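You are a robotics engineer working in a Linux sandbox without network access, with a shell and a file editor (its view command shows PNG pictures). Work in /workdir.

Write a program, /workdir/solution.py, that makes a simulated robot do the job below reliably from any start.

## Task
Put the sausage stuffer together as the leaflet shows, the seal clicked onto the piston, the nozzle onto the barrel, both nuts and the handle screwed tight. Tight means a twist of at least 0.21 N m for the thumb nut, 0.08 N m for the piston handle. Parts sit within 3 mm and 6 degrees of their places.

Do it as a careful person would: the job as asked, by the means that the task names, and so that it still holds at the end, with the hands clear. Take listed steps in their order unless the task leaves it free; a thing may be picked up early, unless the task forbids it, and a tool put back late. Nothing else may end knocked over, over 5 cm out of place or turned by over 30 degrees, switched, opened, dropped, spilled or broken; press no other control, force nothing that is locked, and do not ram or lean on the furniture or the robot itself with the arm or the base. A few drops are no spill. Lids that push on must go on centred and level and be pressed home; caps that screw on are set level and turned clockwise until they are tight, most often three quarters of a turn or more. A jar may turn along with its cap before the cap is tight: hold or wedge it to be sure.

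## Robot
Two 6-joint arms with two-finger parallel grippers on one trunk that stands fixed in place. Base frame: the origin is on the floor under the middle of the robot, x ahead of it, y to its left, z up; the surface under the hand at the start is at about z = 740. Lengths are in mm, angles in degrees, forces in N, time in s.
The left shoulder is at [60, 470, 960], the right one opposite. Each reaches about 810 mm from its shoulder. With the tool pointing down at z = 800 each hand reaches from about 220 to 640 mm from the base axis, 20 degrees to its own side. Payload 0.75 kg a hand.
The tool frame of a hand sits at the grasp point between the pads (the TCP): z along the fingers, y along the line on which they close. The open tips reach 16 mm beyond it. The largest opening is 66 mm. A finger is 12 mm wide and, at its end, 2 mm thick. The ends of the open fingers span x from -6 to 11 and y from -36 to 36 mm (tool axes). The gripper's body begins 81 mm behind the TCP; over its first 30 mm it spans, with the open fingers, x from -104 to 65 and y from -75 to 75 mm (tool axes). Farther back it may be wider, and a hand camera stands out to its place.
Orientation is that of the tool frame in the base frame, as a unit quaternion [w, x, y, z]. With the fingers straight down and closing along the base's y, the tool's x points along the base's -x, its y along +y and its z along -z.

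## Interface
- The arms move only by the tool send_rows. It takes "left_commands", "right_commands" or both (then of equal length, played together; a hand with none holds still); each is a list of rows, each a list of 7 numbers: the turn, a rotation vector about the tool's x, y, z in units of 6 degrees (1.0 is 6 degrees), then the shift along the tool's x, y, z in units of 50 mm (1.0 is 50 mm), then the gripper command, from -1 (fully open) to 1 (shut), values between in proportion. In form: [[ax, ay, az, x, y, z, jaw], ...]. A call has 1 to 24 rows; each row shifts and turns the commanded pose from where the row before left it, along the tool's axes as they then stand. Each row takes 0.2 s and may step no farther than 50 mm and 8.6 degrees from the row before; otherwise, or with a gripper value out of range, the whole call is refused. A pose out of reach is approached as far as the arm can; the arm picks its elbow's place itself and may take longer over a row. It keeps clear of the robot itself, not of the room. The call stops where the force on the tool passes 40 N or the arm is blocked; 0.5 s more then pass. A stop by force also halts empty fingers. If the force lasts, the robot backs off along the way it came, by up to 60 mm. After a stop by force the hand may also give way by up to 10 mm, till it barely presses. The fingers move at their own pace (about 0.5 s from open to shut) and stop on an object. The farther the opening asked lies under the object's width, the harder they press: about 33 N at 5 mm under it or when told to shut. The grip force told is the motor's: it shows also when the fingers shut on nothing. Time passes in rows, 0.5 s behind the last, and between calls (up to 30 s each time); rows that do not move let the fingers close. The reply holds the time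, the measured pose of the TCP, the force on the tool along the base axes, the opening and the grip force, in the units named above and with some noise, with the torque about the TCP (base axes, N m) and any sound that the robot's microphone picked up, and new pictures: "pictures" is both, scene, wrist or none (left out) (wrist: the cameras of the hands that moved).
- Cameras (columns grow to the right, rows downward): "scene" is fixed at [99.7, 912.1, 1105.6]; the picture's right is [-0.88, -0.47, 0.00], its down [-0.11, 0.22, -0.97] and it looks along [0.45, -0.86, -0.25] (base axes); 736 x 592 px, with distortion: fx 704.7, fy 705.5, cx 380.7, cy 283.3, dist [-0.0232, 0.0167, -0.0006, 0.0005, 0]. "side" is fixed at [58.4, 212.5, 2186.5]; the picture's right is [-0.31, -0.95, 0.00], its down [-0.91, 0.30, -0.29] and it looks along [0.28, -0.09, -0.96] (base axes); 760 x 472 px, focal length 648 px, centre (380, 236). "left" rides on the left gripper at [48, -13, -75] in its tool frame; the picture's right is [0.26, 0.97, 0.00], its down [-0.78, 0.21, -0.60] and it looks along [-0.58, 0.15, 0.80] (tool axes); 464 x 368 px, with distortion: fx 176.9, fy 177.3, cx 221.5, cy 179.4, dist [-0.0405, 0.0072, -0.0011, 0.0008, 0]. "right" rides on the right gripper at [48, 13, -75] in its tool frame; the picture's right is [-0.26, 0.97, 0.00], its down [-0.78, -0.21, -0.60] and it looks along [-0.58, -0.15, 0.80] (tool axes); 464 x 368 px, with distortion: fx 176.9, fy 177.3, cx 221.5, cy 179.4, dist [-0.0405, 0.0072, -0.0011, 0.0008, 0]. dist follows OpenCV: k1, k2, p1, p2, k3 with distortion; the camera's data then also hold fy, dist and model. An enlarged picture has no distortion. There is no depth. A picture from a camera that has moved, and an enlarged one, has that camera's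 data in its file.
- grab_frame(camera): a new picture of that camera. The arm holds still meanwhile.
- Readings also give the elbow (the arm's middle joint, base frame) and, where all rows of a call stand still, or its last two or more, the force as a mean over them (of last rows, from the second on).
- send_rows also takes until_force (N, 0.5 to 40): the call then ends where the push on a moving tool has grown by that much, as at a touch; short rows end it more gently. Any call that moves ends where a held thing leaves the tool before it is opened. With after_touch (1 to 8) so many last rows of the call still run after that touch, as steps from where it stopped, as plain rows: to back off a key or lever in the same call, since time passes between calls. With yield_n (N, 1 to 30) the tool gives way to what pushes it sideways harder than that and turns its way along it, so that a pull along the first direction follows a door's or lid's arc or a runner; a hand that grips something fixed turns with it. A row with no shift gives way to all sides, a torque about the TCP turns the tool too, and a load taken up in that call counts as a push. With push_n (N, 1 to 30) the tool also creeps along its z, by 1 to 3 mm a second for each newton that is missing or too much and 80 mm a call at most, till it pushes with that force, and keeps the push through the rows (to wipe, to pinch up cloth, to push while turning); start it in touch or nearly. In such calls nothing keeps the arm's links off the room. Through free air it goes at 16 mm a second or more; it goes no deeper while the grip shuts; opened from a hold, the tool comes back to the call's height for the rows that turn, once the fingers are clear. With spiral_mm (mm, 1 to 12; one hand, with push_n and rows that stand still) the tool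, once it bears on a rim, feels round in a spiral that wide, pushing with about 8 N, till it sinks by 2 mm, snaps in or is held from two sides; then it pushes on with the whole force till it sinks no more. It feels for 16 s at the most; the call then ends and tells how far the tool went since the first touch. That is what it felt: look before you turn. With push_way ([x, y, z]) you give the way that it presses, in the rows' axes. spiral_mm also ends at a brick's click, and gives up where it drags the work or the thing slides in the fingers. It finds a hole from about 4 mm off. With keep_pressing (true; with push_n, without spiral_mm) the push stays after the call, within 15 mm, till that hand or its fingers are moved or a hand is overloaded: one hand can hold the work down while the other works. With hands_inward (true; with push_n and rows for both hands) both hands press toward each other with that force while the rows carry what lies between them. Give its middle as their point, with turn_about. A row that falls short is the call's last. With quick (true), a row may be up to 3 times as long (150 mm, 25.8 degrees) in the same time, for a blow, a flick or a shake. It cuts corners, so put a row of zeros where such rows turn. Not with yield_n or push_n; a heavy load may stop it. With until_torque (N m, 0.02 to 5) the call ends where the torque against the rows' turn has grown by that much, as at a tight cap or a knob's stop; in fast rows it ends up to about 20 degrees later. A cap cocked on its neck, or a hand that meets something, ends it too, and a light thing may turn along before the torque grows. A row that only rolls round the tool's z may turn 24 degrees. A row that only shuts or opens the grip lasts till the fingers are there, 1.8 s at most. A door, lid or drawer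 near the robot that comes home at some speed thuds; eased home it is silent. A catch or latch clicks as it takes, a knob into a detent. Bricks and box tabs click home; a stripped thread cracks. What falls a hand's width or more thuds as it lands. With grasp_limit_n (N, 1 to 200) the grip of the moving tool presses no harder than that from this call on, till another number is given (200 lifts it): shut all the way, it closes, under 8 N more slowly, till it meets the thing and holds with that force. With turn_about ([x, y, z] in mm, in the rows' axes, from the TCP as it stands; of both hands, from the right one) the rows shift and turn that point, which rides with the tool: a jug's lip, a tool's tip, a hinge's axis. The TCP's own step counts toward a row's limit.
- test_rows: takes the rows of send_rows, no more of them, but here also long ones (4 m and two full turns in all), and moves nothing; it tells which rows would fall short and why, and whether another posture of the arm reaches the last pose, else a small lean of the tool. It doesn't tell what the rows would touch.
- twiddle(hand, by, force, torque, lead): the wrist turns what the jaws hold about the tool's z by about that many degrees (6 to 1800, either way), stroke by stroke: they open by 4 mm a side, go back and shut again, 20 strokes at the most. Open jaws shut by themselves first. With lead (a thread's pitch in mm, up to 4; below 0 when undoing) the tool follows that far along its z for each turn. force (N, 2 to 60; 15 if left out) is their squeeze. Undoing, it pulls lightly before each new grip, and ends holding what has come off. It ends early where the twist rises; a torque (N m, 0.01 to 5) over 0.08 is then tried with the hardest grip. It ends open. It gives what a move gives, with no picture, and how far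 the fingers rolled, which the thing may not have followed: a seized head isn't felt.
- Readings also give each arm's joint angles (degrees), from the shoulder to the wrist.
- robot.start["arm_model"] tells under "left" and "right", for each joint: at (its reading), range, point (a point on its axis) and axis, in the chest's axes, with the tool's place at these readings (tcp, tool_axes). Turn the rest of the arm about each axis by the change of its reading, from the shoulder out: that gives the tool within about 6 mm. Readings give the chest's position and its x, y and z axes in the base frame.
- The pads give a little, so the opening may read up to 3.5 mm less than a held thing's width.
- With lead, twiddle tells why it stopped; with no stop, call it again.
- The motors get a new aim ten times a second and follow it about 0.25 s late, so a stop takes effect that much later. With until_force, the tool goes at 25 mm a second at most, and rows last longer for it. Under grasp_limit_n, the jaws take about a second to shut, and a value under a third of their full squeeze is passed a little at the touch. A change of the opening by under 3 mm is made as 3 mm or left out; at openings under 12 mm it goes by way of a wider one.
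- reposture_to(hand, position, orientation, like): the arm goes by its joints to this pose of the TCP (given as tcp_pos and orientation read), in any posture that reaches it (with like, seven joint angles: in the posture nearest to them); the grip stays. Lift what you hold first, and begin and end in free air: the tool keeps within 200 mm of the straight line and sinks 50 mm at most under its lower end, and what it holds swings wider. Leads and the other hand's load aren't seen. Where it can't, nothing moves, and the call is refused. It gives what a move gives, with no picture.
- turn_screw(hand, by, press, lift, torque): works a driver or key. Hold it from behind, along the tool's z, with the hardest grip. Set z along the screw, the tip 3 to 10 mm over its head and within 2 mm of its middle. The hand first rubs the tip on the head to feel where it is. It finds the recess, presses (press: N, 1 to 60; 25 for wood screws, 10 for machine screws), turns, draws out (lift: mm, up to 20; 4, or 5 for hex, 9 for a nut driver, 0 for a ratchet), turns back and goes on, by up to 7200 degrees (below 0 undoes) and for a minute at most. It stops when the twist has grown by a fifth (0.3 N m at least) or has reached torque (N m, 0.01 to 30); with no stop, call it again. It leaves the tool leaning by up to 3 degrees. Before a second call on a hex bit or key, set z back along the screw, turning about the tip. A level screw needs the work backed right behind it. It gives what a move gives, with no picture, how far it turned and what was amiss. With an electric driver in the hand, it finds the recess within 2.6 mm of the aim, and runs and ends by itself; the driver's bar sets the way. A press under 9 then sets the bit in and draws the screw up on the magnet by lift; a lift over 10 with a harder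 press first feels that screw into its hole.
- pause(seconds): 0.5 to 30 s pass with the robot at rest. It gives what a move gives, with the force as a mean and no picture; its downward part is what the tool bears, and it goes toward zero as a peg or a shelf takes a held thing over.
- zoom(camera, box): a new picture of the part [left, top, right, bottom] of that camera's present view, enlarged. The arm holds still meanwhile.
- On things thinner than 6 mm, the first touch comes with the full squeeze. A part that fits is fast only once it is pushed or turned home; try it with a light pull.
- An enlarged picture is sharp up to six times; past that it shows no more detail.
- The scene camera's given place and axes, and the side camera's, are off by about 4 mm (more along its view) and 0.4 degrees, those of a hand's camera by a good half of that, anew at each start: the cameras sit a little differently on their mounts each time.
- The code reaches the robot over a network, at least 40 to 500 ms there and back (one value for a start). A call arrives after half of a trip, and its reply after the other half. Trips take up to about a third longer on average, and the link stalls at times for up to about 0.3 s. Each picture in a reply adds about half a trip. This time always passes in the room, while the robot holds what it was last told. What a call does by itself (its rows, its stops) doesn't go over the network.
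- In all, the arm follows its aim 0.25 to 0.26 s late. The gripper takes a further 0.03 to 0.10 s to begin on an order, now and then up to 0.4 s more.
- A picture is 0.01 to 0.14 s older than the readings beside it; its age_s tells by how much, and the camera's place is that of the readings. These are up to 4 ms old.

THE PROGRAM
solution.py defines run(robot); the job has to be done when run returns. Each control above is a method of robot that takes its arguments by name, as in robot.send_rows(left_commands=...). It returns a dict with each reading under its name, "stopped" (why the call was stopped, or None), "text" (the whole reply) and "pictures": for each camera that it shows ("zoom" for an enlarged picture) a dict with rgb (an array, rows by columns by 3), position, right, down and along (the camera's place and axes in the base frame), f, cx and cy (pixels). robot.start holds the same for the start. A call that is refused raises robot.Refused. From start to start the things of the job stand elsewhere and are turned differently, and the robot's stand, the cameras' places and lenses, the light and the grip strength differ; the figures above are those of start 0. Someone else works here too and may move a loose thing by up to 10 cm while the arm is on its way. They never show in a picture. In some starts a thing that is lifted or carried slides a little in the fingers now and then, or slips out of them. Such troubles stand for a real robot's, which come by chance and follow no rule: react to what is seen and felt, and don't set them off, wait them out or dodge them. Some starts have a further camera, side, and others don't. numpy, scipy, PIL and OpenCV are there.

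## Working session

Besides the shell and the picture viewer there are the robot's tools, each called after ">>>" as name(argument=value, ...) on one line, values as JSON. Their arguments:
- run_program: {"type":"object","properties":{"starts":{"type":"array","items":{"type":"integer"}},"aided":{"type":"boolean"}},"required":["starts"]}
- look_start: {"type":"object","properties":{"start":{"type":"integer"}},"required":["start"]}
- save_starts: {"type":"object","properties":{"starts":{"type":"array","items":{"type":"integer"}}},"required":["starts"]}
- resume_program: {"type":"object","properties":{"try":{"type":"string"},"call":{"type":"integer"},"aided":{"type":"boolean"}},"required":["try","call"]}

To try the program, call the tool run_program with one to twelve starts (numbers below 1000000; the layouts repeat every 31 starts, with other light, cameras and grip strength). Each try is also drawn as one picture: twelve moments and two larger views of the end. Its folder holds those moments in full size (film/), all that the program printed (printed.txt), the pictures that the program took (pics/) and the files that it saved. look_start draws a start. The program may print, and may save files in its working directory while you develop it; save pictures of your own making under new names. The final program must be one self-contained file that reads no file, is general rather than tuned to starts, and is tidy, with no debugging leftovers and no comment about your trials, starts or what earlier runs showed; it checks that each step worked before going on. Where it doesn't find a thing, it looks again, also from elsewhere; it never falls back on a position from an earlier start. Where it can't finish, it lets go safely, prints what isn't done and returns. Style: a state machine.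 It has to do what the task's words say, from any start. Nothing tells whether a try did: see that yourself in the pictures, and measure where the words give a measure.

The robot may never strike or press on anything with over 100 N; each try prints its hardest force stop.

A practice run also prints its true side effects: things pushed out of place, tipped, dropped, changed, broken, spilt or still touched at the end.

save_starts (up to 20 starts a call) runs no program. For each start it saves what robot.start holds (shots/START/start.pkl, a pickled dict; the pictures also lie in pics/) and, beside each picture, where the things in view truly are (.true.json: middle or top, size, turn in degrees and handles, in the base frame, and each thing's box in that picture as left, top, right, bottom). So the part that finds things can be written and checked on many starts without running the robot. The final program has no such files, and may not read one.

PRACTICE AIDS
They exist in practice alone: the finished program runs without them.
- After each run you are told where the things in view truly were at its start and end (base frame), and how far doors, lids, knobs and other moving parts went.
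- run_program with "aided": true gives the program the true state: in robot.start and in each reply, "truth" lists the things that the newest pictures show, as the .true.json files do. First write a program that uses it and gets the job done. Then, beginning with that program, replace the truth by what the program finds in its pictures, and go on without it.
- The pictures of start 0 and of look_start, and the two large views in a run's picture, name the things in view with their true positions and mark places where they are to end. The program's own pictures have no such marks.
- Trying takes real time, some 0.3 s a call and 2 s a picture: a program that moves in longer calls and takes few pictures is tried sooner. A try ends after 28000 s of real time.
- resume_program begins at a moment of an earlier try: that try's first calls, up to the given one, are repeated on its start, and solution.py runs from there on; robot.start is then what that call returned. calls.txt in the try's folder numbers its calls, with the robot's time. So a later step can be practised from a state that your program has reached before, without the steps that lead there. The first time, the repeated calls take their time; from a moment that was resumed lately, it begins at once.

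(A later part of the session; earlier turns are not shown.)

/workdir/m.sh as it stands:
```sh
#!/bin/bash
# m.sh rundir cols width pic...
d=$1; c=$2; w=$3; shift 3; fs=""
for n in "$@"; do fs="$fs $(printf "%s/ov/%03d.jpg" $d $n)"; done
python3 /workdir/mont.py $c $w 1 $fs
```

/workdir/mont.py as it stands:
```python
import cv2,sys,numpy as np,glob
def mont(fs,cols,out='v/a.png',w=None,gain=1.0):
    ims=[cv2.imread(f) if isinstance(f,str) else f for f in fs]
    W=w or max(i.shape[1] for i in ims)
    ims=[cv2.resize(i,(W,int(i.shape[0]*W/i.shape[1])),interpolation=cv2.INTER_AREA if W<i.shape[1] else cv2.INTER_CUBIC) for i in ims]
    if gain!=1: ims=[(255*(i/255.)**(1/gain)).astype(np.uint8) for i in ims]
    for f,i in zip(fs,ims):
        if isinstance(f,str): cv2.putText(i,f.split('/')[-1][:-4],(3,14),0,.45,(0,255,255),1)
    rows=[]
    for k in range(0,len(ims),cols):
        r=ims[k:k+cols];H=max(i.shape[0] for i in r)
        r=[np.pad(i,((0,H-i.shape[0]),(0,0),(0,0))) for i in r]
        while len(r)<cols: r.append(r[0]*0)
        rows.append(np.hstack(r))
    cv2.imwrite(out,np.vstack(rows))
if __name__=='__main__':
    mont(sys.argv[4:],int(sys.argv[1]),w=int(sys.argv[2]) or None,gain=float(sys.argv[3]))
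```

```bash
cd /workdir; awk '/STATE NUT/,0' runs/038_start0/log.txt | grep -v '^  pic' | cut -c1-200 | awk '!/roll [0-9] /' | head -120
```

```text
STATE NUT clock 425 real 742
 REACH first nut left cost 1.4 lean 0 (453.9 349.1 744.0 | yaw -6.8 tilt 0.0) to (351.4 7.5 904.0 | yaw -96.3 tilt 0.1) call 317
  gripped tool (453.9 348.8 763.7 | yaw 142.8 tilt 179.7) open 26.9 F [ 0.5 -0.3  0.3] M [0.01 0.   0.02] call 331
  lined up sd[0.3 0.3 0.3 0.2 0.3 0.4] first nut h 9.7 (0.3 -0.1 9.7 | yaw -0.1 tilt 0.2) F [ 0.5 -1.8 -0.3] open 26.5 call 353
  push(6, 3) first nut h 7.5 (0.1 -0.3 7.5 | yaw -0.1 tilt 0.1) F [ 1.  -1.   7.8] open 26.5 call 354
  started first nut h 6.3 (0.2 0.5 6.3 | yaw 79.8 tilt 0.2) F [-0.6  0.9 -0.6] open 26.5 call 357
  regrip h 6.5 wound -112 open 27.2 (-0.1 75.0 170.5 | yaw 161.9 tilt 0.2) off [ 0.8 -0.3 20.3] call 364
   roll 270 True q5 -157 M 0.06 F [-1.7  0.7  0.3] open 27.2
  regrip h 5.5 wound -140 open 27.2 (0.1 75.0 169.5 | yaw -109.6 tilt 0.3) off [ 0.4  0.5 21.4] call 373
   roll 298 True q5 -157 M 0.04 F [ 2.2 -4.6 -0.4] open 27.2
  regrip h 4.5 wound -141 open 27.2 (0.1 75.0 168.5 | yaw -48.2 tilt 0.2) off [ 0.1 -0.7 22.6] call 381
   roll 299 True q5 -157 M 0.09 F [ 1.9 -1.6  0.7] open 27.2
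  regrip h 3.5 wound -143 open 27.5 (-0.0 75.0 167.5 | yaw 12.4 tilt 0.1) off [ 0.4 -0.9 22.8] call 391
   roll 301 True q5 -157 M 0.08 F [ 1.8 -1.9 -0.5] open 27.5
  regrip h 2.5 wound -142 open 27.5 (0.0 75.0 166.5 | yaw 72.1 tilt 0.2) off [ 0.4  0.9 22.7] call 399
   roll 300 True q5 -157 M 0.07 F [0.8 0.2 0.9] open 27.5
  regrip h 1.4 wound -141 open 27.2 (0.0 75.0 165.4 | yaw 131.1 tilt 0.1) off [ 0.6  0.7 21.4] call 407
   roll 299 True q5 -158 M 0.03 F [-0.8  1.5  1.6] open 27.2
  regrip h 0.4 wound -141 open 27.2 (0.0 75.0 164.4 | yaw -168.9 tilt 0.2) off [ 0.6  0.8 21.5] call 415
  call 416 send_rows stopped in row 8 (left hand): the torque grew by the amount asked; the commanded pose is now the measured one stopped in row 8 (left hand): the torque grew by the amount asked; th
   roll 299 False q5 11 M -0.32 F [0.7 0.4 0.3] open 28.6
  regrip h -0.4 wound -66 open 26.9 (0.2 74.8 163.6 | yaw 56.0 tilt 0.5) off [-0.5 -0.6 21.8] call 426
SAVED 432 at call 432
STATE NUT clock 593 real 1097
 REACH second nut right cost 2.1 lean 0 (319.0 -347.8 744.0 | yaw -8.8 tilt 0.0) to (454.6 -100.7 904.3 | yaw -76.4 tilt 0.1) call 432
  gripped tool (318.5 -347.9 764.5 | yaw -98.9 tilt 179.7) open 26.9 F [ 1.6  1.2 -0.1] M [-0.03 -0.01 -0.01] call 446
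  lined up sd[0.3 0.2 0.3 0.3 0.3 0.3] second nut h 11.0 (0.3 0.4 11.0 | yaw 0.1 tilt 0.5) F [-3.7 -3.1 -1. ] open 26.9 call 464
  push(6, 3) second nut h 7.4 (0.1 -0.3 7.4 | yaw -0.1 tilt 0.3) F [2.1 2.9 1.3] open 26.9 call 465
  started second nut h 6.5 (0.4 -0.3 6.5 | yaw 80.1 tilt 0.1) F [-0.2  0.5 -0.5] open 26.9 call 468
  regrip h 6.4 wound -109 open 27.5 (-0.2 -74.9 170.4 | yaw 139.8 tilt 0.2) off [ 0.4 -0.2 23.3] call 476
   roll 267 True q5 157 M 0.03 F [2.3 1.2 1.2] open 27.5
  regrip h 5.4 wound -142 open 27.2 (-0.3 -75.1 169.4 | yaw -126.7 tilt 0.1) off [ 0.8  0.4 23.3] call 486
   roll 300 True q5 157 M 0.03 F [-1.3 -1.8  4.4] open 27.5
  regrip h 4.3 wound -143 open 27.2 (-0.4 -75.2 168.3 | yaw -66.5 tilt 0.1) off [-1.4  0.3 22. ] call 496
   roll 301 True q5 157 M 0.04 F [2.4 3.  0. ] open 27.2
  regrip h 3.4 wound -143 open 27.2 (-0.3 -75.2 167.4 | yaw -6.5 tilt 0.2) off [-0.4  0.4 20.3] call 505
   roll 301 True q5 157 M 0.07 F [-3.6 -3.6 -0.2] open 27.5
  regrip h 2.5 wound -143 open 27.2 (-0.1 -75.2 166.5 | yaw 53.4 tilt 0.1) off [-0.2  0.3 22. ] call 513
   roll 301 True q5 157 M 0.04 F [1.6 2.  0.1] open 27.2
  regrip h 1.5 wound -143 open 27.2 (0.1 -75.0 165.5 | yaw 113.5 tilt 0.2) off [ 0.8  0.2 22.7] call 521
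   roll 301 True q5 157 M 0.04 F [-0.5 -1.1 -0.4] open 27.2
  regrip h 0.4 wound -143 open 27.2 (-0.2 -75.2 164.4 | yaw 173.2 tilt 0.2) off [-1.6  0.2 22.6] call 531
  call 532 send_rows stopped in row 8 (right hand): the torque grew by the amount asked; the commanded pose is now the measured one stopped in row 8 (right hand): the torque grew by the amount asked; 
   roll 301 False q5 -19 M -0.28 F [-1.2 -1.2  0.3] open 28.2
  regrip h 0.0 wound -75 open 26.9 (-0.6 -75.1 164.0 | yaw 45.9 tilt 0.4) off [-0.2  0.2 21.5] call 542
SAVED 550 at call 550
STATE HANDLE clock 758 real 1413
 REACH handle right cost 5.4 lean 0 (305.8 -163.6 740.0 | yaw 71.7 tilt 0.0) to (402.7 -47.3 938.3 | yaw -11.0 tilt 0.1) call 550
TROUBLE HANDLE Trouble('the handle is not where it was') call 554
   at run > go > fit_screw > bring > fetch > take > reach_for > watch
SAVED 554 at call 554
STATE RECOVER clock 766 real 1424
SAVED 568 at call 568
STATE HANDLE clock 793 real 1463
 REACH handle right cost 5.1 lean 0 (281.5 -118.5 740.0 | yaw 70.2 tilt 0.1) to (402.7 -47.5 938.3 | yaw -11.0 tilt 0.1) call 568
  gripped tool (281.8 -117.4 763.4 | yaw -109.8 tilt 179.8) open 25.2 F [ 0.6 -0.3  4.6] M [-0.05  0.    0.  ] call 578
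  lined up sd[0.2 0.3 0.3 0.3 0.1 0.3] handle h 11.6 (-0.2 -0.2 11.6 | yaw 0.1 tilt 0.1) F [3.  4.3 0.8] open 24.8 call 608
  push(7, 3) handle h 5.0 (0.7 0.9 5.0 | yaw 0.1 tilt 0.2) F [3.2 4.2 2.6] open 24.8 call 609
  started handle h 4.1 (0.8 0.9 4.1 | yaw 79.9 tilt 0.5) F [-0.8 -1.2 -2.1] open 24.8 call 612
  regrip h 4.0 wound -56 open 25.2 (-0.1 0.2 179.0 | yaw 139.3 tilt 0.2) off [-1.5  0.9 25.4] call 622
   roll 214 True q5 157 M 0.04 F [ 1.2  1.2 -0.8] open 25.5
  regrip h 3.4 wound -23 open 25.2 (0.2 0.1 178.4 | yaw -74.5 tilt 0.4) off [ 0.3  0.1 24.6] call 633
   roll 181 True q5 158 M 0.03 F [ 0.2 -0.1 -0.5] open 25.2
  regrip h 3.1 wound -22 open 25.5 (0.0 -0.2 178.1 | yaw 105.5 tilt 0.5) off [-0.6  0.7 23.4] call 645
   roll 180 True q5 158 M 0.04 F [-2.2 -2.6 -3.7] open 25.5
  regrip h 3.0 wound -24 open 25.5 (-0.1 -0.1 178.0 | yaw -72.2 tilt 0.5) off [-0.4 -0.6 21.2] call 657
   roll 182 True q5 157 M 0.07 F [0.3 1.2 0.2] open 25.5
  regrip h 2.5 wound -21 open 25.5 (-0.9 -0.4 177.5 | yaw 104.1 tilt 0.6) off [-0.6 -0.7 24.5] call 674
   roll 179 True q5 157 M 0.02 F [-3.7 -3.4 -0.6] open 25.5
  regrip h 2.0 wound -22 open 25.5 (-0.6 -0.1 177.0 | yaw -74.6 tilt 0.4) off [-1.1 -1.7 24.1] call 691
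   roll 180 True q5 157 M 0.08 F [ 2.4  1.6 10.3] open 25.5
  regrip h 1.6 wound -23 open 25.5 (-0.3 -0.2 176.6 | yaw 105.9 tilt 0.2) off [-0.5  1.1 21.5] call 706
   roll 181 True q5 157 M 0.02 F [-2.6 -3.4  7.8] open 25.5
TROUBLE HANDLE Trouble('the handle is not on its stud') call 720
   at run > go > fit_screw > run_down > regrip > look
SAVED 720 at call 720
STATE RECOVER clock 1027 real 1886
TROUBLE RECOVER Trouble('not found: handle') call 788
   at run > go > recover > search
SAVED 788 at call 788
STATE RECOVER clock 1145 real 2072
END done ['barrel', 'bridge', 'first nut', 'nozzle', 'piston', 'seal', 'second nut'] clock 1145 real 2072
```

```bash
cd /workdir && ls -l --time-style=full-iso runs/038_start*/state_0.pkl runs/038_start*/log.txt | cut -c30-; awk '/started handle/,/TROUBLE/' runs/038_start0/log.txt | cut -c1-200 | tail -42
```

```text
356 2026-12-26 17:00:51.285642208 +0000 runs/038_start0/log.txt
603 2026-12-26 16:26:19.503530546 +0000 runs/038_start0/state_0.pkl
554 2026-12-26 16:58:33.766746385 +0000 runs/038_start1/log.txt
602 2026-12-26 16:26:16.201627483 +0000 runs/038_start1/state_0.pkl
335 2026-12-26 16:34:36.297375965 +0000 runs/038_start2/log.txt
599 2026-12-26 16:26:17.098539540 +0000 runs/038_start2/state_0.pkl
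755 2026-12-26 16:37:24.244692465 +0000 runs/038_start4/log.txt
601 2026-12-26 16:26:18.302202418 +0000 runs/038_start4/state_0.pkl
  started handle h 4.1 (0.8 0.9 4.1 | yaw 79.9 tilt 0.5) F [-0.8 -1.2 -2.1] open 24.8 call 612
  pic 207 scene f=4107: piston 0.78 n171 s1.1 w2 -0.9 0.9 -0.4 -0.1 0.1 -0.1; handle REJECT 0.46 n288 s0.7 w11 1.0 -0.1 0.2 0.3 -0.2 3.0; handle REJECT 0.46 n284 s0.5 w15 1.9 -0.9 -0.0 -0.2 0.1 -0.1
  pic 208 right f=322: piston REJECT 0.25 n27 s0.3 w1 0.1 0.2 0.0 0.0 -0.0 0.0; piston REJECT 0.28 n31 s0.5 w5 -0.0 1.6 0.0 -0.0 0.0 -0.0; handle 0.71 n267 s0.6 w8 0.5 -0.0 -0.3 0.1 0.1 -0.6
  regrip h 4.0 wound -56 open 25.2 (-0.1 0.2 179.0 | yaw 139.3 tilt 0.2) off [-1.5  0.9 25.4] call 622
   roll 214 True q5 157 M 0.04 F [ 1.2  1.2 -0.8] open 25.5
  pic 209 scene f=4107: piston 0.46 n168 s3.3 w2 -1.3 1.4 -0.6 -0.2 0.2 -0.0; handle REJECT 0.45 n317 s1.4 w9 -0.3 0.7 0.6 -0.2 0.1 0.0; handle REJECT 0.49 n312 s0.7 w13 -1.2 -0.3 0.4 -0.3 -0.3 1.5
  pic 210 right f=342: piston REJECT 0.16 n38 s0.5 w1 0.2 0.4 0.1 0.1 -0.0 0.0; piston REJECT 0.34 n33 s1.0 w5 2.8 1.3 0.1 0.0 -0.0 -0.0; handle 0.72 n279 s0.7 w8 -0.0 0.4 0.4 -0.2 0.4 -0.3
  regrip h 3.4 wound -23 open 25.2 (0.2 0.1 178.4 | yaw -74.5 tilt 0.4) off [ 0.3  0.1 24.6] call 633
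   roll 181 True q5 158 M 0.03 F [ 0.2 -0.1 -0.5] open 25.2
  pic 211 scene f=4140: piston 1.02 n168 s0.7 w2 1.4 -1.3 0.7 0.0 -0.0 -0.1; handle REJECT 0.45 n319 s0.8 w9 -0.5 -0.3 0.7 0.1 -0.0 0.6; handle REJECT 0.46 n319 s0.7 w13 -0.3 -0.2 0.7 0.1 -0.1 0.6
  pic 212 right f=338: piston REJECT 0.35 n26 s0.4 w1 -0.0 0.4 -0.1 0.1 0.0 -0.0; piston REJECT 0.28 n30 s0.4 w5 1.0 0.4 0.2 0.0 -0.1 -0.1; handle 0.72 n276 s0.9 w8 -0.3 0.0 0.8 0.2 -0.5 0.2
  regrip h 3.1 wound -22 open 25.5 (0.0 -0.2 178.1 | yaw 105.5 tilt 0.5) off [-0.6  0.7 23.4] call 645
   roll 180 True q5 158 M 0.04 F [-2.2 -2.6 -3.7] open 25.5
  pic 213 scene f=4107: piston 0.79 n166 s2.0 w2 4.2 -3.6 2.1 -0.1 0.1 0.1; handle 0.50 n311 s0.9 w9 -0.2 -0.3 0.5 -0.3 -0.4 2.3
  regrip h 3.0 wound -24 open 25.5 (-0.1 -0.1 178.0 | yaw -72.2 tilt 0.5) off [-0.4 -0.6 21.2] call 657
   roll 182 True q5 157 M 0.07 F [0.3 1.2 0.2] open 25.5
  pic 214 scene f=4107: piston REJECT 0.32 n166 s0.7 w2 -2.1 1.9 -1.0 -0.0 0.0 0.0; piston REJECT 0.58 n170 s2.2 w12 -0.8 1.3 -0.7 0.0 -0.0 4.3; handle REJECT 0.47 n321 s1.1 w9 -0.1 0.3 0.7 0.1 -0.0 -
  pic 215 left f=875: piston REJECT 0.34 n90 s0.3 w2 -0.3 -0.2 -0.2 0.0 -0.0 0.0; piston REJECT 0.48 n90 s0.6 w8 -1.8 0.2 -0.5 -0.0 -0.0 0.3; handle 0.93 n238 s1.2 w3 -0.5 2.2 -0.3 -0.4 0.1 -0.7
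  pic 216 left f=896: piston 0.45 n94 s0.7 w3 0.5 -0.6 1.1 0.0 0.0 -0.0; handle 0.53 n203 s2.8 w2 1.2 1.1 0.6 -0.2 -0.3 -1.5
  regrip h 2.5 wound -21 open 25.5 (-0.9 -0.4 177.5 | yaw 104.1 tilt 0.6) off [-0.6 -0.7 24.5] call 674
   roll 179 True q5 157 M 0.02 F [-3.7 -3.4 -0.6] open 25.5
  pic 217 scene f=4107: piston REJECT 0.34 n166 s1.0 w2 4.3 -3.8 2.0 0.0 -0.0 -0.0; piston REJECT 0.38 n163 s0.5 w12 -0.8 0.2 -0.6 0.1 -0.0 -0.3; handle REJECT 0.41 n314 s1.2 w9 -0.3 -0.8 0.6 -0.1 -0.
  pic 218 left f=895: piston REJECT 0.26 n92 s0.6 w2 -0.3 0.6 -0.6 0.0 -0.0 0.0; piston REJECT 0.56 n94 s0.9 w8 -1.3 -0.7 -0.3 0.0 -0.1 -1.2; handle 0.53 n203 s1.5 w8 -1.6 -0.8 -0.2 0.5 0.3 -0.4
  pic 219 left f=886: piston REJECT 0.39 n90 s1.6 w3 0.3 -1.8 -0.8 -0.0 -0.0 0.1; piston REJECT 0.47 n88 s0.8 w9 -1.2 -2.5 -0.0 0.0 -0.0 -0.0; handle 0.93 n238 s1.3 w3 1.0 -1.2 0.6 -0.1 -0.1 0.1
  pic 220 left f=905: piston 0.48 n88 s1.6 w2 -1.3 -0.4 0.3 0.1 0.0 0.1; handle 0.70 n231 s1.3 w2 -1.1 -1.0 -1.0 -0.1 -0.1 -0.1
  regrip h 2.0 wound -22 open 25.5 (-0.6 -0.1 177.0 | yaw -74.6 tilt 0.4) off [-1.1 -1.7 24.1] call 691
   roll 180 True q5 157 M 0.08 F [ 2.4  1.6 10.3] open 25.5
  pic 221 scene f=4140: piston REJECT 0.29 n154 s0.2 w1 0.7 -0.7 0.3 0.0 -0.0 -0.0; piston REJECT 0.40 n168 s0.5 w13 -0.9 0.3 -0.6 0.0 -0.0 -0.4; handle REJECT 0.46 n315 s1.4 w9 1.0 1.4 0.3 0.2 0.3 1.
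  pic 222 left f=915: piston 0.50 n79 s1.1 w1 -0.5 0.0 -0.3 0.1 -0.0 0.0; handle 0.74 n224 s1.3 w5 1.3 2.1 -0.1 -0.1 -0.2 0.0
  regrip h 1.6 wound -23 open 25.5 (-0.3 -0.2 176.6 | yaw 105.9 tilt 0.2) off [-0.5  1.1 21.5] call 706
   roll 181 True q5 157 M 0.02 F [-2.6 -3.4  7.8] open 25.5
  pic 223 scene f=4107: piston 1.05 n162 s3.6 w13 -2.3 2.3 -1.2 0.0 -0.0 -7.1; handle REJECT 0.24 n353 s4.5 w8 2.1 1.0 0.2 1.0 -3.3 -20.4; handle REJECT 0.24 n346 s4.0 w11 0.6 -2.0 -0.3 0.7 -4.2 -11.9
  pic 224 left f=886: piston 0.98 n75 s0.4 w2 0.3 0.1 0.2 -0.0 0.0 -0.1; handle REJECT 0.28 n233 s2.0 w4 -0.6 -0.4 0.1 0.0 -0.1 -11.4; handle REJECT 0.48 n237 s4.9 w6 2.5 2.0 0.3 -0.3 -4.7 -18.7
  pic 225 right f=332: piston REJECT 0.29 n20 s0.6 w2 1.0 -0.0 0.1 0.0 -0.0 -0.1; piston REJECT 0.22 n28 s0.1 w5 -0.2 0.4 -0.1 0.0 0.0 0.0; handle REJECT 0.31 n270 s0.7 w9 0.4 0.1 0.7 -0.2 0.3 -0.2; h
  pic 226 left f=665: piston 0.98 n74 s0.8 w2 0.9 0.1 0.1 -0.0 -0.0 -0.1; handle REJECT 0.24 n238 s1.0 w5 -0.7 -0.9 0.7 -0.1 0.0 -2.7; handle REJECT 0.40 n255 s4.9 w7 -0.7 2.1 0.4 -0.1 -4.5 -19.7
  pic 227 left f=887: piston 0.99 n79 s0.4 w3 0.2 -0.4 0.3 0.0 -0.0 -0.1; handle REJECT 0.24 n215 s1.7 w8 -1.2 -0.8 0.4 -0.4 0.7 8.1; handle REJECT 0.16 n233 s3.2 w8 2.9 -0.2 0.7 -0.3 -0.6 -19.1
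TROUBLE HANDLE Trouble('the handle is not on its stud') call 720
```

```bash
cd /workdir && awk '/STATE HANDLE/,0' runs/038_start1/log.txt | grep -v '^  pic' | cut -c1-200 ; grep 'SEATED piston' runs/038_start[01]/log.txt
```

```text
STATE HANDLE clock 744 real 1363
 REACH handle right cost 1.6 lean 0 (347.3 -383.6 744.0 | yaw -13.7 tilt 0.1) to (382.8 -34.2 938.2 | yaw 43.1 tilt 0.2) call 524
TROUBLE HANDLE Trouble('the handle is not where it was') call 528
   at run > go > fit_screw > bring > fetch > take > reach_for > watch
SAVED 528 at call 528
STATE RECOVER clock 752 real 1374
SAVED 541 at call 541
STATE HANDLE clock 772 real 1401
 REACH handle right cost 1.6 lean 0 (362.8 -438.1 744.0 | yaw -14.0 tilt 0.0) to (382.8 -34.2 938.2 | yaw 43.1 tilt 0.2) call 541
  gripped tool (363.5 -438.0 768.6 | yaw 166.3 tilt 179.7) open 25.2 F [ 0.2  0.8 -0.1] M [-0.01  0.02 -0.02] call 552
  lined up sd[0.3 0.3 0.4 0.3 0.1 0.3] handle h 12.5 (0.2 0.0 12.5 | yaw 0.3 tilt 0.4) F [-1.7 -1.9 -1.4] open 24.8 call 577
  push(7, 3) handle h 5.1 (-0.2 -0.0 5.1 | yaw 0.2 tilt 0.2) F [3.2 3.8 0.6] open 24.8 call 578
  started handle h 4.2 (0.0 0.0 4.2 | yaw 80.3 tilt 0.4) F [-1.  -1.2 -3.9] open 24.8 call 581
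  regrip h 4.3 wound -48 open 25.2 (0.3 0.2 179.3 | yaw -120.0 tilt 0.2) off [-0.5  0.2 21.7] call 595
   roll 206 True q5 157 M 0.02 F [2.3 2.7 0.6] open 25.2
  regrip h 3.7 wound -23 open 25.2 (0.5 -0.1 178.7 | yaw 34.9 tilt 0.1) off [-0.3 -1.9 24.8] call 606
   roll 181 True q5 157 M 0.06 F [2.4 4.5 0.6] open 25.2
  regrip h 3.5 wound -22 open 25.2 (0.1 -0.8 178.5 | yaw -145.5 tilt 0.1) off [-0.2 -0.8 24.6] call 619
   roll 180 True q5 157 M 0.03 F [0.7 2.4 0.3] open 25.2
  regrip h 3.0 wound -23 open 25.2 (0.1 -0.0 178.0 | yaw 35.4 tilt 0.1) off [ 0.1 -0.2 22.3] call 637
   roll 181 True q5 157 M 0.06 F [-2.5 -2.3  0.7] open 25.2
  regrip h 2.4 wound -23 open 25.5 (0.0 -0.1 177.4 | yaw -144.9 tilt 0.2) off [-0.8 -0.2 22.9] call 647
   roll 181 True q5 157 M 0.05 F [-1.3 -3.9 -0.7] open 25.5
  regrip h 2.5 wound -23 open 25.2 (-0.8 0.1 177.5 | yaw 35.1 tilt 0.1) off [ 0.1 -1.3 24.4] call 658
   roll 181 True q5 157 M 0.03 F [1.8 2.2 1.6] open 25.2
  regrip h 1.7 wound -22 open 25.2 (0.0 -0.8 176.7 | yaw -146.5 tilt 0.1) off [ 0.2 -0.5 24. ] call 671
   roll 180 True q5 157 M 0.06 F [-2.6 -2.5  6.9] open 25.5
  regrip h 1.1 wound -22 open 25.5 (0.1 -1.0 176.1 | yaw 34.2 tilt 0.2) off [ 0.3 -0.7 23.6] call 683
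   roll 180 True q5 157 M 0.03 F [-1.6 -2.3  5.7] open 25.5
  regrip h 0.4 wound -24 open 25.2 (-0.1 -1.0 175.4 | yaw -144.6 tilt 0.2) off [ 0.3 -1.9 24.8] call 695
  call 697 send_rows stopped in row 8 (right hand): the torque grew by the amount asked; the commanded pose is now the measured one stopped in row 8 (right hand): the torque grew by the amount asked; 
   roll 182 False q5 127 M -0.07 F [1.  1.4 0.7] open 24.8
  regrip h -0.2 wound -62 open 25.2 (-1.2 -2.0 174.8 | yaw 73.8 tilt 0.2) off [-0.2 -0.1 23.8] call 710
   roll 6 True q5 -57 M 0.29 F [ 3.   0.1 18. ] open 25.2
   roll 2 True q5 -54 M 0.25 F [ 2.8  1.4 17.8] open 24.8
   roll 2 True q5 -52 M 0.20 F [ 3.4  2.9 18. ] open 24.5
   roll 2 True q5 -49 M 0.17 F [ 2.7  2.6 16.2] open 24.5
   roll 2 True q5 -47 M 0.11 F [ 2.2  0.9 16.4] open 24.1
   roll 6 True q5 -41 M 0.35 F [ 2.4  0.6 17.2] open 24.1
   roll 2 True q5 -39 M 0.39 F [ 2.6  1.6 17.6] open 24.1
TROUBLE HANDLE Trouble('the handle is not on its stud') call 730
   at run > go > fit_screw > tighten > look
SAVED 730 at call 730
STATE RECOVER clock 1047 real 1918
SAVED 738 at call 738
STATE HANDLE clock 1065 real 1938
TROUBLE HANDLE OutOfReach("the handle can't be reached on its stud") call 738
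   at run > go > fit_screw
SAVED 738 at call 738
STATE BASE clock 1065 real 1938
END done ['barrel', 'bridge', 'first nut', 'nozzle', 'piston', 'seal', 'second nut'] clock 1065 real 1938
runs/038_start0/log.txt: SEATED piston True [0.1 0.6 0.1] (0.4 -0.5 4.1 | yaw 104.6 tilt 0.1)
runs/038_start1/log.txt: SEATED piston True [-0.   0.6  0.1] (0.5 -0.3 4.0 | yaw -0.3 tilt 0.1)
```

```bash
cd /workdir && ./m.sh runs/038_start0 3 640 207 208 215 218 223 224
```

```text
(no output)
```

View /workdir/v/a.png

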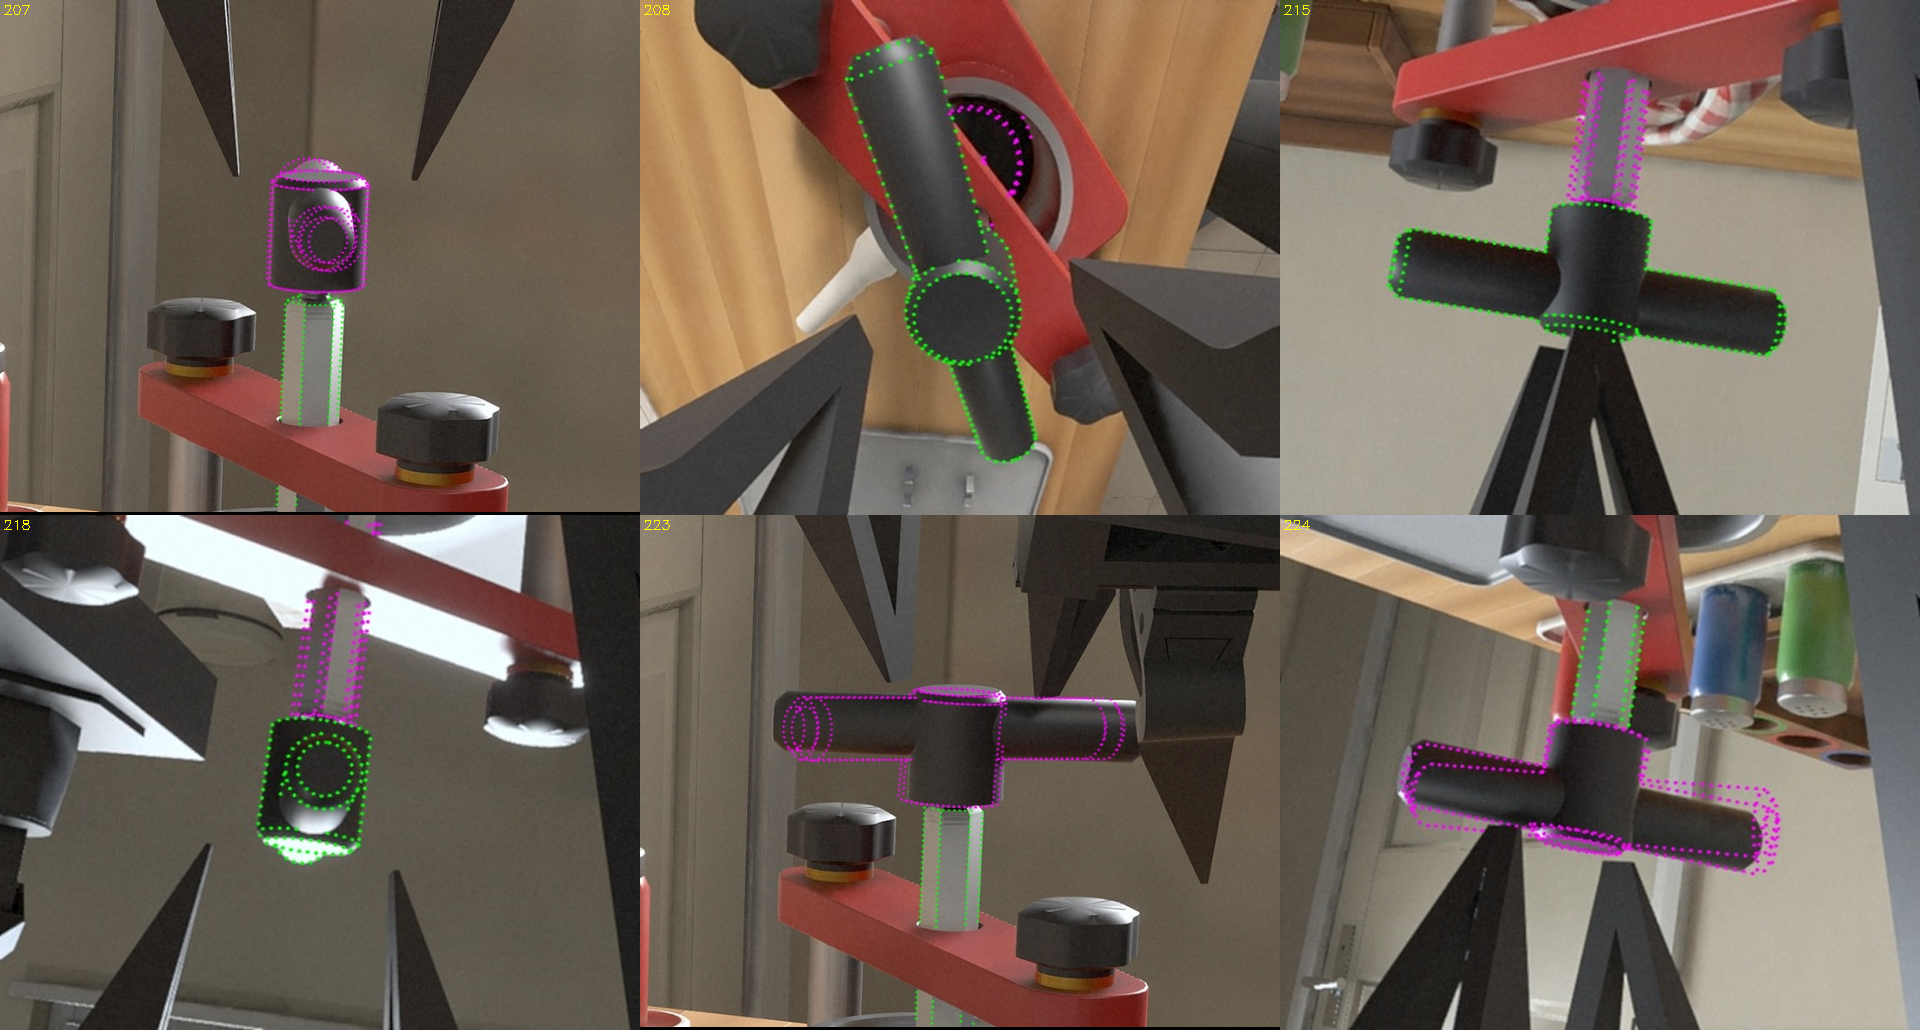

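```bash
cd /workdir && grep -v '^  pic' runs/038_start2/log.txt | cut -c1-330 | uniq | head -60
```

```text
SAVED 0 at call 0
STATE SURVEY clock 0 real 0
  facing None
  facing 1.0
  facing 179.0
  facing -1.0
SAVED 48 at call 48
STATE BASE clock 73 real 132
 REACH base left cost 0.6 lean 50 (435.2 -36.3 740.0 | yaw -168.4 tilt 0.1) to (393.9 -41.3 740.0 | yaw -142.0 tilt 0.0) call 48
  gripped tool (421.2 42.5 805.2 | yaw -122.7 tilt 130.0) open 15.9 F [-1.8  1.5  2.5] M [-0.16 -0.07  0.1 ] call 62
 DRAGGED (389.9 -38.6 740.0 | yaw -140.2 tilt 0.1) planned (393.9 -41.3 740.0 | yaw -142.0 tilt 0.0)
SAVED 68 at call 68
STATE BASE clock 110 real 177
SAVED 68 at call 68
STATE BARREL clock 110 real 179
 REACH barrel left cost 0.3 lean 15 (419.1 361.0 744.0 | yaw 178.8 tilt 0.0) to (389.9 -38.6 759.0 | yaw -140.2 tilt 0.1) call 68
TROUBLE BARREL Trouble('the barrel could not be fetched') call 68
   at run > go > fit_barrel > bring
SAVED 68 at call 68
STATE RECOVER clock 110 real 190
SAVED 81 at call 81
STATE BASE clock 132 real 223
SAVED 81 at call 81
STATE BARREL clock 132 real 225
 REACH barrel left cost 0.3 lean 15 (418.8 361.8 744.0 | yaw 178.8 tilt 0.0) to (390.1 -38.6 759.1 | yaw -140.2 tilt 0.1) call 81
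  gripped tool (448.4 387.5 844.0 | yaw 133.7 tilt 164.7) open 3.0 F [ 2.5 -0.4 -0.2] M [0.01 0.1  0.  ] call 93
  lined up sd[0.2 0.2 0.4 0.1 0.1 0.2] barrel h 34.8 (0.3 -0.3 34.8 | yaw -0.3 tilt 0.1) F [-2.1  3.1 -4.2] open 3.0 call 109
  push(27, 2) barrel h 24.6 (-0.3 -0.2 24.6 | yaw -0.1 tilt 0.0) F [ 0.5 -0.9 -1.7] open 3.0 call 110
  push(-1, 3) barrel h 0.4 (0.1 1.0 0.4 | yaw 0.0 tilt 0.3) F [ 0.2 -0.9  8.5] open 3.0 call 112
 SEATED barrel True [0.  0.7 0.2] (0.7 -0.1 19.0 | yaw 0.2 tilt 0.0)
SAVED 118 at call 118
STATE NOZZLE clock 182 real 310
 REACH nozzle left cost 2.0 lean 0 (328.4 228.1 764.1 | yaw 178.7 tilt 0.1) to (347.2 -74.0 781.0 | yaw -139.9 tilt 15.0) call 118
  gripped tool (283.7 228.4 767.9 | yaw 179.0 tilt 179.8) open 16.8 F [ 0.4 -0.5  1.6] M [ 0.03  0.05 -0.01] call 129
  lined up sd[0.3 0.3 0.2 1.5 0.1 0.2] nozzle h 21.8 (21.8 0.2 -0.4 | yaw -0.0 tilt 0.2) F [ 2.  -4.3 -1.2] open 16.5 call 144
  push(13, 2) nozzle h 11.5 (11.5 -0.2 -0.1 | yaw 0.5 tilt 0.1) F [-0.6 -4.4 -1.3] open 16.5 call 145
  push(0, 5, 1.0) nozzle h 4.7 (4.7 -0.6 0.4 | yaw -0.4 tilt 0.6) F [-4.  -5.  -0.2] open 16.5 call 147
  push(0, 10, 2.0) nozzle h 3.8 (3.8 -0.5 0.2 | yaw -0.0 tilt 0.4) F [-9.2 -2.   2.5] open 16.5 call 148
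  push(0, 13, 2.6) nozzle h 3.1 (3.1 -1.0 0.3 | yaw -0.3 tilt 0.2) F [ -6.9 -12.5  -1.4] open 16.5 call 149
  push(0, 16, 3.2) nozzle h 2.1 (2.1 -1.2 0.2 | yaw -0.4 tilt 0.2) F [-12.3  -9.2   2.3] open 16.5 call 150
  call 151 send_rows stopped in row 11 (left hand): the arm was blocked; the commanded pose is now the measured one heard: snap / stopped in row 11 (left hand): the arm was blocked; the commanded pose is now the measured one
  push(0, 19, 3.8000000000000003) nozzle h -1.2 (-1.2 0.9 -0.6 | yaw 0.2 tilt 0.1) F [-13.3 -10.8   4.5] open 16.5 call 151
 SEATED nozzle True [0.1 0.1 0.2] (55.1 -0.0 22.1 | yaw 0.1 tilt 14.8)
SAVED 156 at call 156
STATE SEAL clock 237 real 413
 REACH seal right cost 3.1 lean 44 (385.4 -311.9 744.1 | yaw 2.1 tilt 0.4) to (401.7 -454.4 761.1 | yaw 163.9 tilt 0.2) call 156
 REACH seal right cost 3.1 lean 44 (385.4 -311.9 744.1 | yaw 2.1 tilt 0.4) to (401.7 -454.4 761.1 | yaw 163.9 tilt 0.2) call 158
TROUBLE SEAL Trouble('the seal could not be fetched') call 158
   at run > go > fit_seal > bring
SAVED 158 at call 158
STATE RECOVER clock 245 real 431
SAVED 167 at call 167
STATE SEAL clock 258 real 452
 REACH seal right cost 3.1 lean 44 (385.1 -312.4 744.1 | yaw 2.1 tilt 0.4) to (401.4 -454.8 761.1 | yaw -36.1 tilt 0.2) call 167
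  gripped tool (414.2 -296.0 764.4 | yaw -67.5 tilt 136.3) open 6.9 F [0.7 1.4 0.3] M [-0.03  0.07  0.08] call 177
TROUBLE SEAL Trouble("the seal and the piston can't be seen together") call 187
   at run > go > fit_seal > line_up > measure
SAVED 187 at call 187
STATE RECOVER clock 286 real 499
END done ['barrel', 'nozzle'] clock 286 real 499
```

```bash
cd /workdir && grep -v '^  pic' runs/038_start4/log.txt | grep -v SAVED | cut -c1-250 | uniq | head -70
```

```text
STATE SURVEY clock 0 real 0
  facing -1.0
  facing 141.0
  facing 1.0
STATE BASE clock 50 real 91
 REACH base right cost 1.0 lean 50 (516.3 7.1 740.0 | yaw 179.6 tilt 0.1) to (464.8 -3.8 740.0 | yaw 148.7 tilt 0.0) call 33
  gripped tool (512.9 -65.4 805.5 | yaw -14.8 tilt 129.8) open 15.5 F [ 1.6  3.1 -0.2] M [-0.08  0.02 -0.03] call 45
 DRAGGED (468.6 -1.2 740.0 | yaw 147.2 tilt 0.1) planned (464.8 -3.8 740.0 | yaw 148.7 tilt 0.0)
STATE BASE clock 80 real 136
 REACH base left cost 0.8 lean 50 (468.6 -1.2 740.0 | yaw 147.2 tilt 0.1) to (396.6 -44.1 740.0 | yaw -177.5 tilt 0.0) call 51
TROUBLE BASE NoWay('no clear way for the right arm') call 51
   at run > go > site_base > drag > reach_for > park > travel
STATE RECOVER clock 80 real 138
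STATE BASE clock 93 real 164
 REACH base left cost 0.5 lean 50 (466.9 -0.9 740.0 | yaw 147.3 tilt 0.1) to (394.9 -43.7 740.0 | yaw -177.3 tilt 0.0) call 65
  gripped tool (499.9 62.6 806.5 | yaw -1.9 tilt 130.5) open 15.5 F [-4.7  4.8  3. ] M [-0.02 -0.04 -0.03] call 78
  call 79 send_rows stopped in row 15 (left hand): the arm was blocked; the commanded pose is now the measured one stopped in row 15 (left hand): the arm was blocked; the commanded pose is now the measured one
 DRAGGED (433.8 -3.7 739.7 | yaw 166.6 tilt 0.1) planned (394.9 -43.7 740.0 | yaw -177.3 tilt 0.0)
STATE BASE clock 124 real 204
 REACH base left cost 0.1 lean 50 (433.8 -3.7 739.7 | yaw 166.6 tilt 0.1) to (407.7 -48.2 740.0 | yaw 179.2 tilt 0.0) call 84
  gripped tool (453.9 74.8 806.9 | yaw -117.7 tilt 130.5) open 15.6 F [-3.8  3.   1.3] M [ 0.   -0.16  0.22] call 101
  call 102 send_rows stopped in row 12 (left hand): the arm was blocked; the commanded pose is now the measured one stopped in row 12 (left hand): the arm was blocked; the commanded pose is now the measured one
 DRAGGED (423.1 -12.5 739.9 | yaw 172.9 tilt 0.1) planned (407.7 -48.2 740.0 | yaw 179.2 tilt 0.0)
STATE BASE clock 164 real 260
 REACH base left cost 0.2 lean 50 (423.1 -12.5 739.9 | yaw 172.9 tilt 0.1) to (405.1 -44.7 740.0 | yaw -176.5 tilt 0.0) call 107
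  gripped tool (435.9 67.0 806.4 | yaw -127.3 tilt 130.2) open 15.5 F [ 2.1 -0.4  2.5] M [ 0.03 -0.04 -0.24] call 118
 DRAGGED (411.8 -23.6 740.0 | yaw 179.4 tilt 0.0) planned (405.1 -44.7 740.0 | yaw -176.5 tilt 0.0)
STATE BASE clock 186 real 294
 REACH base left cost 0.4 lean 50 (411.8 -23.6 740.0 | yaw 179.4 tilt 0.0) to (388.8 -32.6 740.0 | yaw -164.8 tilt 0.0) call 124
  gripped tool (416.0 56.7 805.0 | yaw -120.3 tilt 130.3) open 15.5 F [1.  2.1 4.6] M [ 0.1   0.08 -0.19] call 134
 DRAGGED (389.5 -24.4 740.0 | yaw -166.0 tilt 0.1) planned (388.8 -32.6 740.0 | yaw -164.8 tilt 0.0)
STATE BASE clock 205 real 325
 REACH base left cost 0.2 lean 50 (389.5 -24.4 740.0 | yaw -166.0 tilt 0.1) to (372.2 -20.0 740.0 | yaw -155.7 tilt 0.0) call 140
  gripped tool (375.6 52.8 805.7 | yaw -136.0 tilt 130.4) open 15.6 F [-1.2  1.   0.1] M [-0.02 -0.04  0.26] call 154
 DRAGGED (369.8 -18.8 739.9 | yaw -154.4 tilt 0.0) planned (372.2 -20.0 740.0 | yaw -155.7 tilt 0.0)
STATE BASE clock 236 real 366
STATE BARREL clock 236 real 367
 REACH barrel left cost 0.0 lean 0 (521.9 379.3 743.9 | yaw 171.9 tilt 0.1) to (369.8 -18.8 758.9 | yaw -154.4 tilt 0.0) call 160
  gripped tool (546.9 408.7 843.5 | yaw 141.8 tilt 179.9) open 2.8 F [-2.   0.1  0.3] M [0.1  0.04 0.03] call 172
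  lined up sd[0.4 0.4 0.5 0.1 0.1 0.2] barrel h 34.5 (0.4 -0.1 34.5 | yaw -0.1 tilt 0.4) F [ 1.3 -1.9 -4.2] open 2.8 call 189
  push(27, 2) barrel h 25.2 (0.4 -0.2 25.2 | yaw -0.1 tilt 0.1) F [ 1.4 -1.6 -2.2] open 2.8 call 190
  push(-1, 3) barrel h 0.1 (0.2 0.4 0.1 | yaw -0.1 tilt 0.3) F [ 1.  -1.2  8.4] open 2.8 call 192
 SEATED barrel True [-0.1  0.6  0.2] (0.4 -0.5 18.9 | yaw 0.2 tilt 0.1)
STATE NOZZLE clock 278 real 452
 REACH nozzle left cost 0.7 lean 0 (415.6 257.9 764.0 | yaw 171.9 tilt 0.1) to (319.8 -42.4 780.8 | yaw -154.3 tilt 0.1) call 198
  gripped tool (370.4 263.6 769.4 | yaw 171.8 tilt 179.8) open 16.9 F [ 1.7 -1.  -0.1] M [-0.01  0.   -0.01] call 208
TROUBLE NOZZLE Trouble('the nozzle could not be fetched') call 232
   at run > go > fit_nozzle > bring
STATE RECOVER clock 326 real 548
STATE NOZZLE clock 338 real 579
TROUBLE NOZZLE Trouble('the nozzle could not be fetched') call 268
   at run > go > fit_nozzle > bring
STATE RECOVER clock 376 real 666
END done ['barrel'] clock 376 real 666
```

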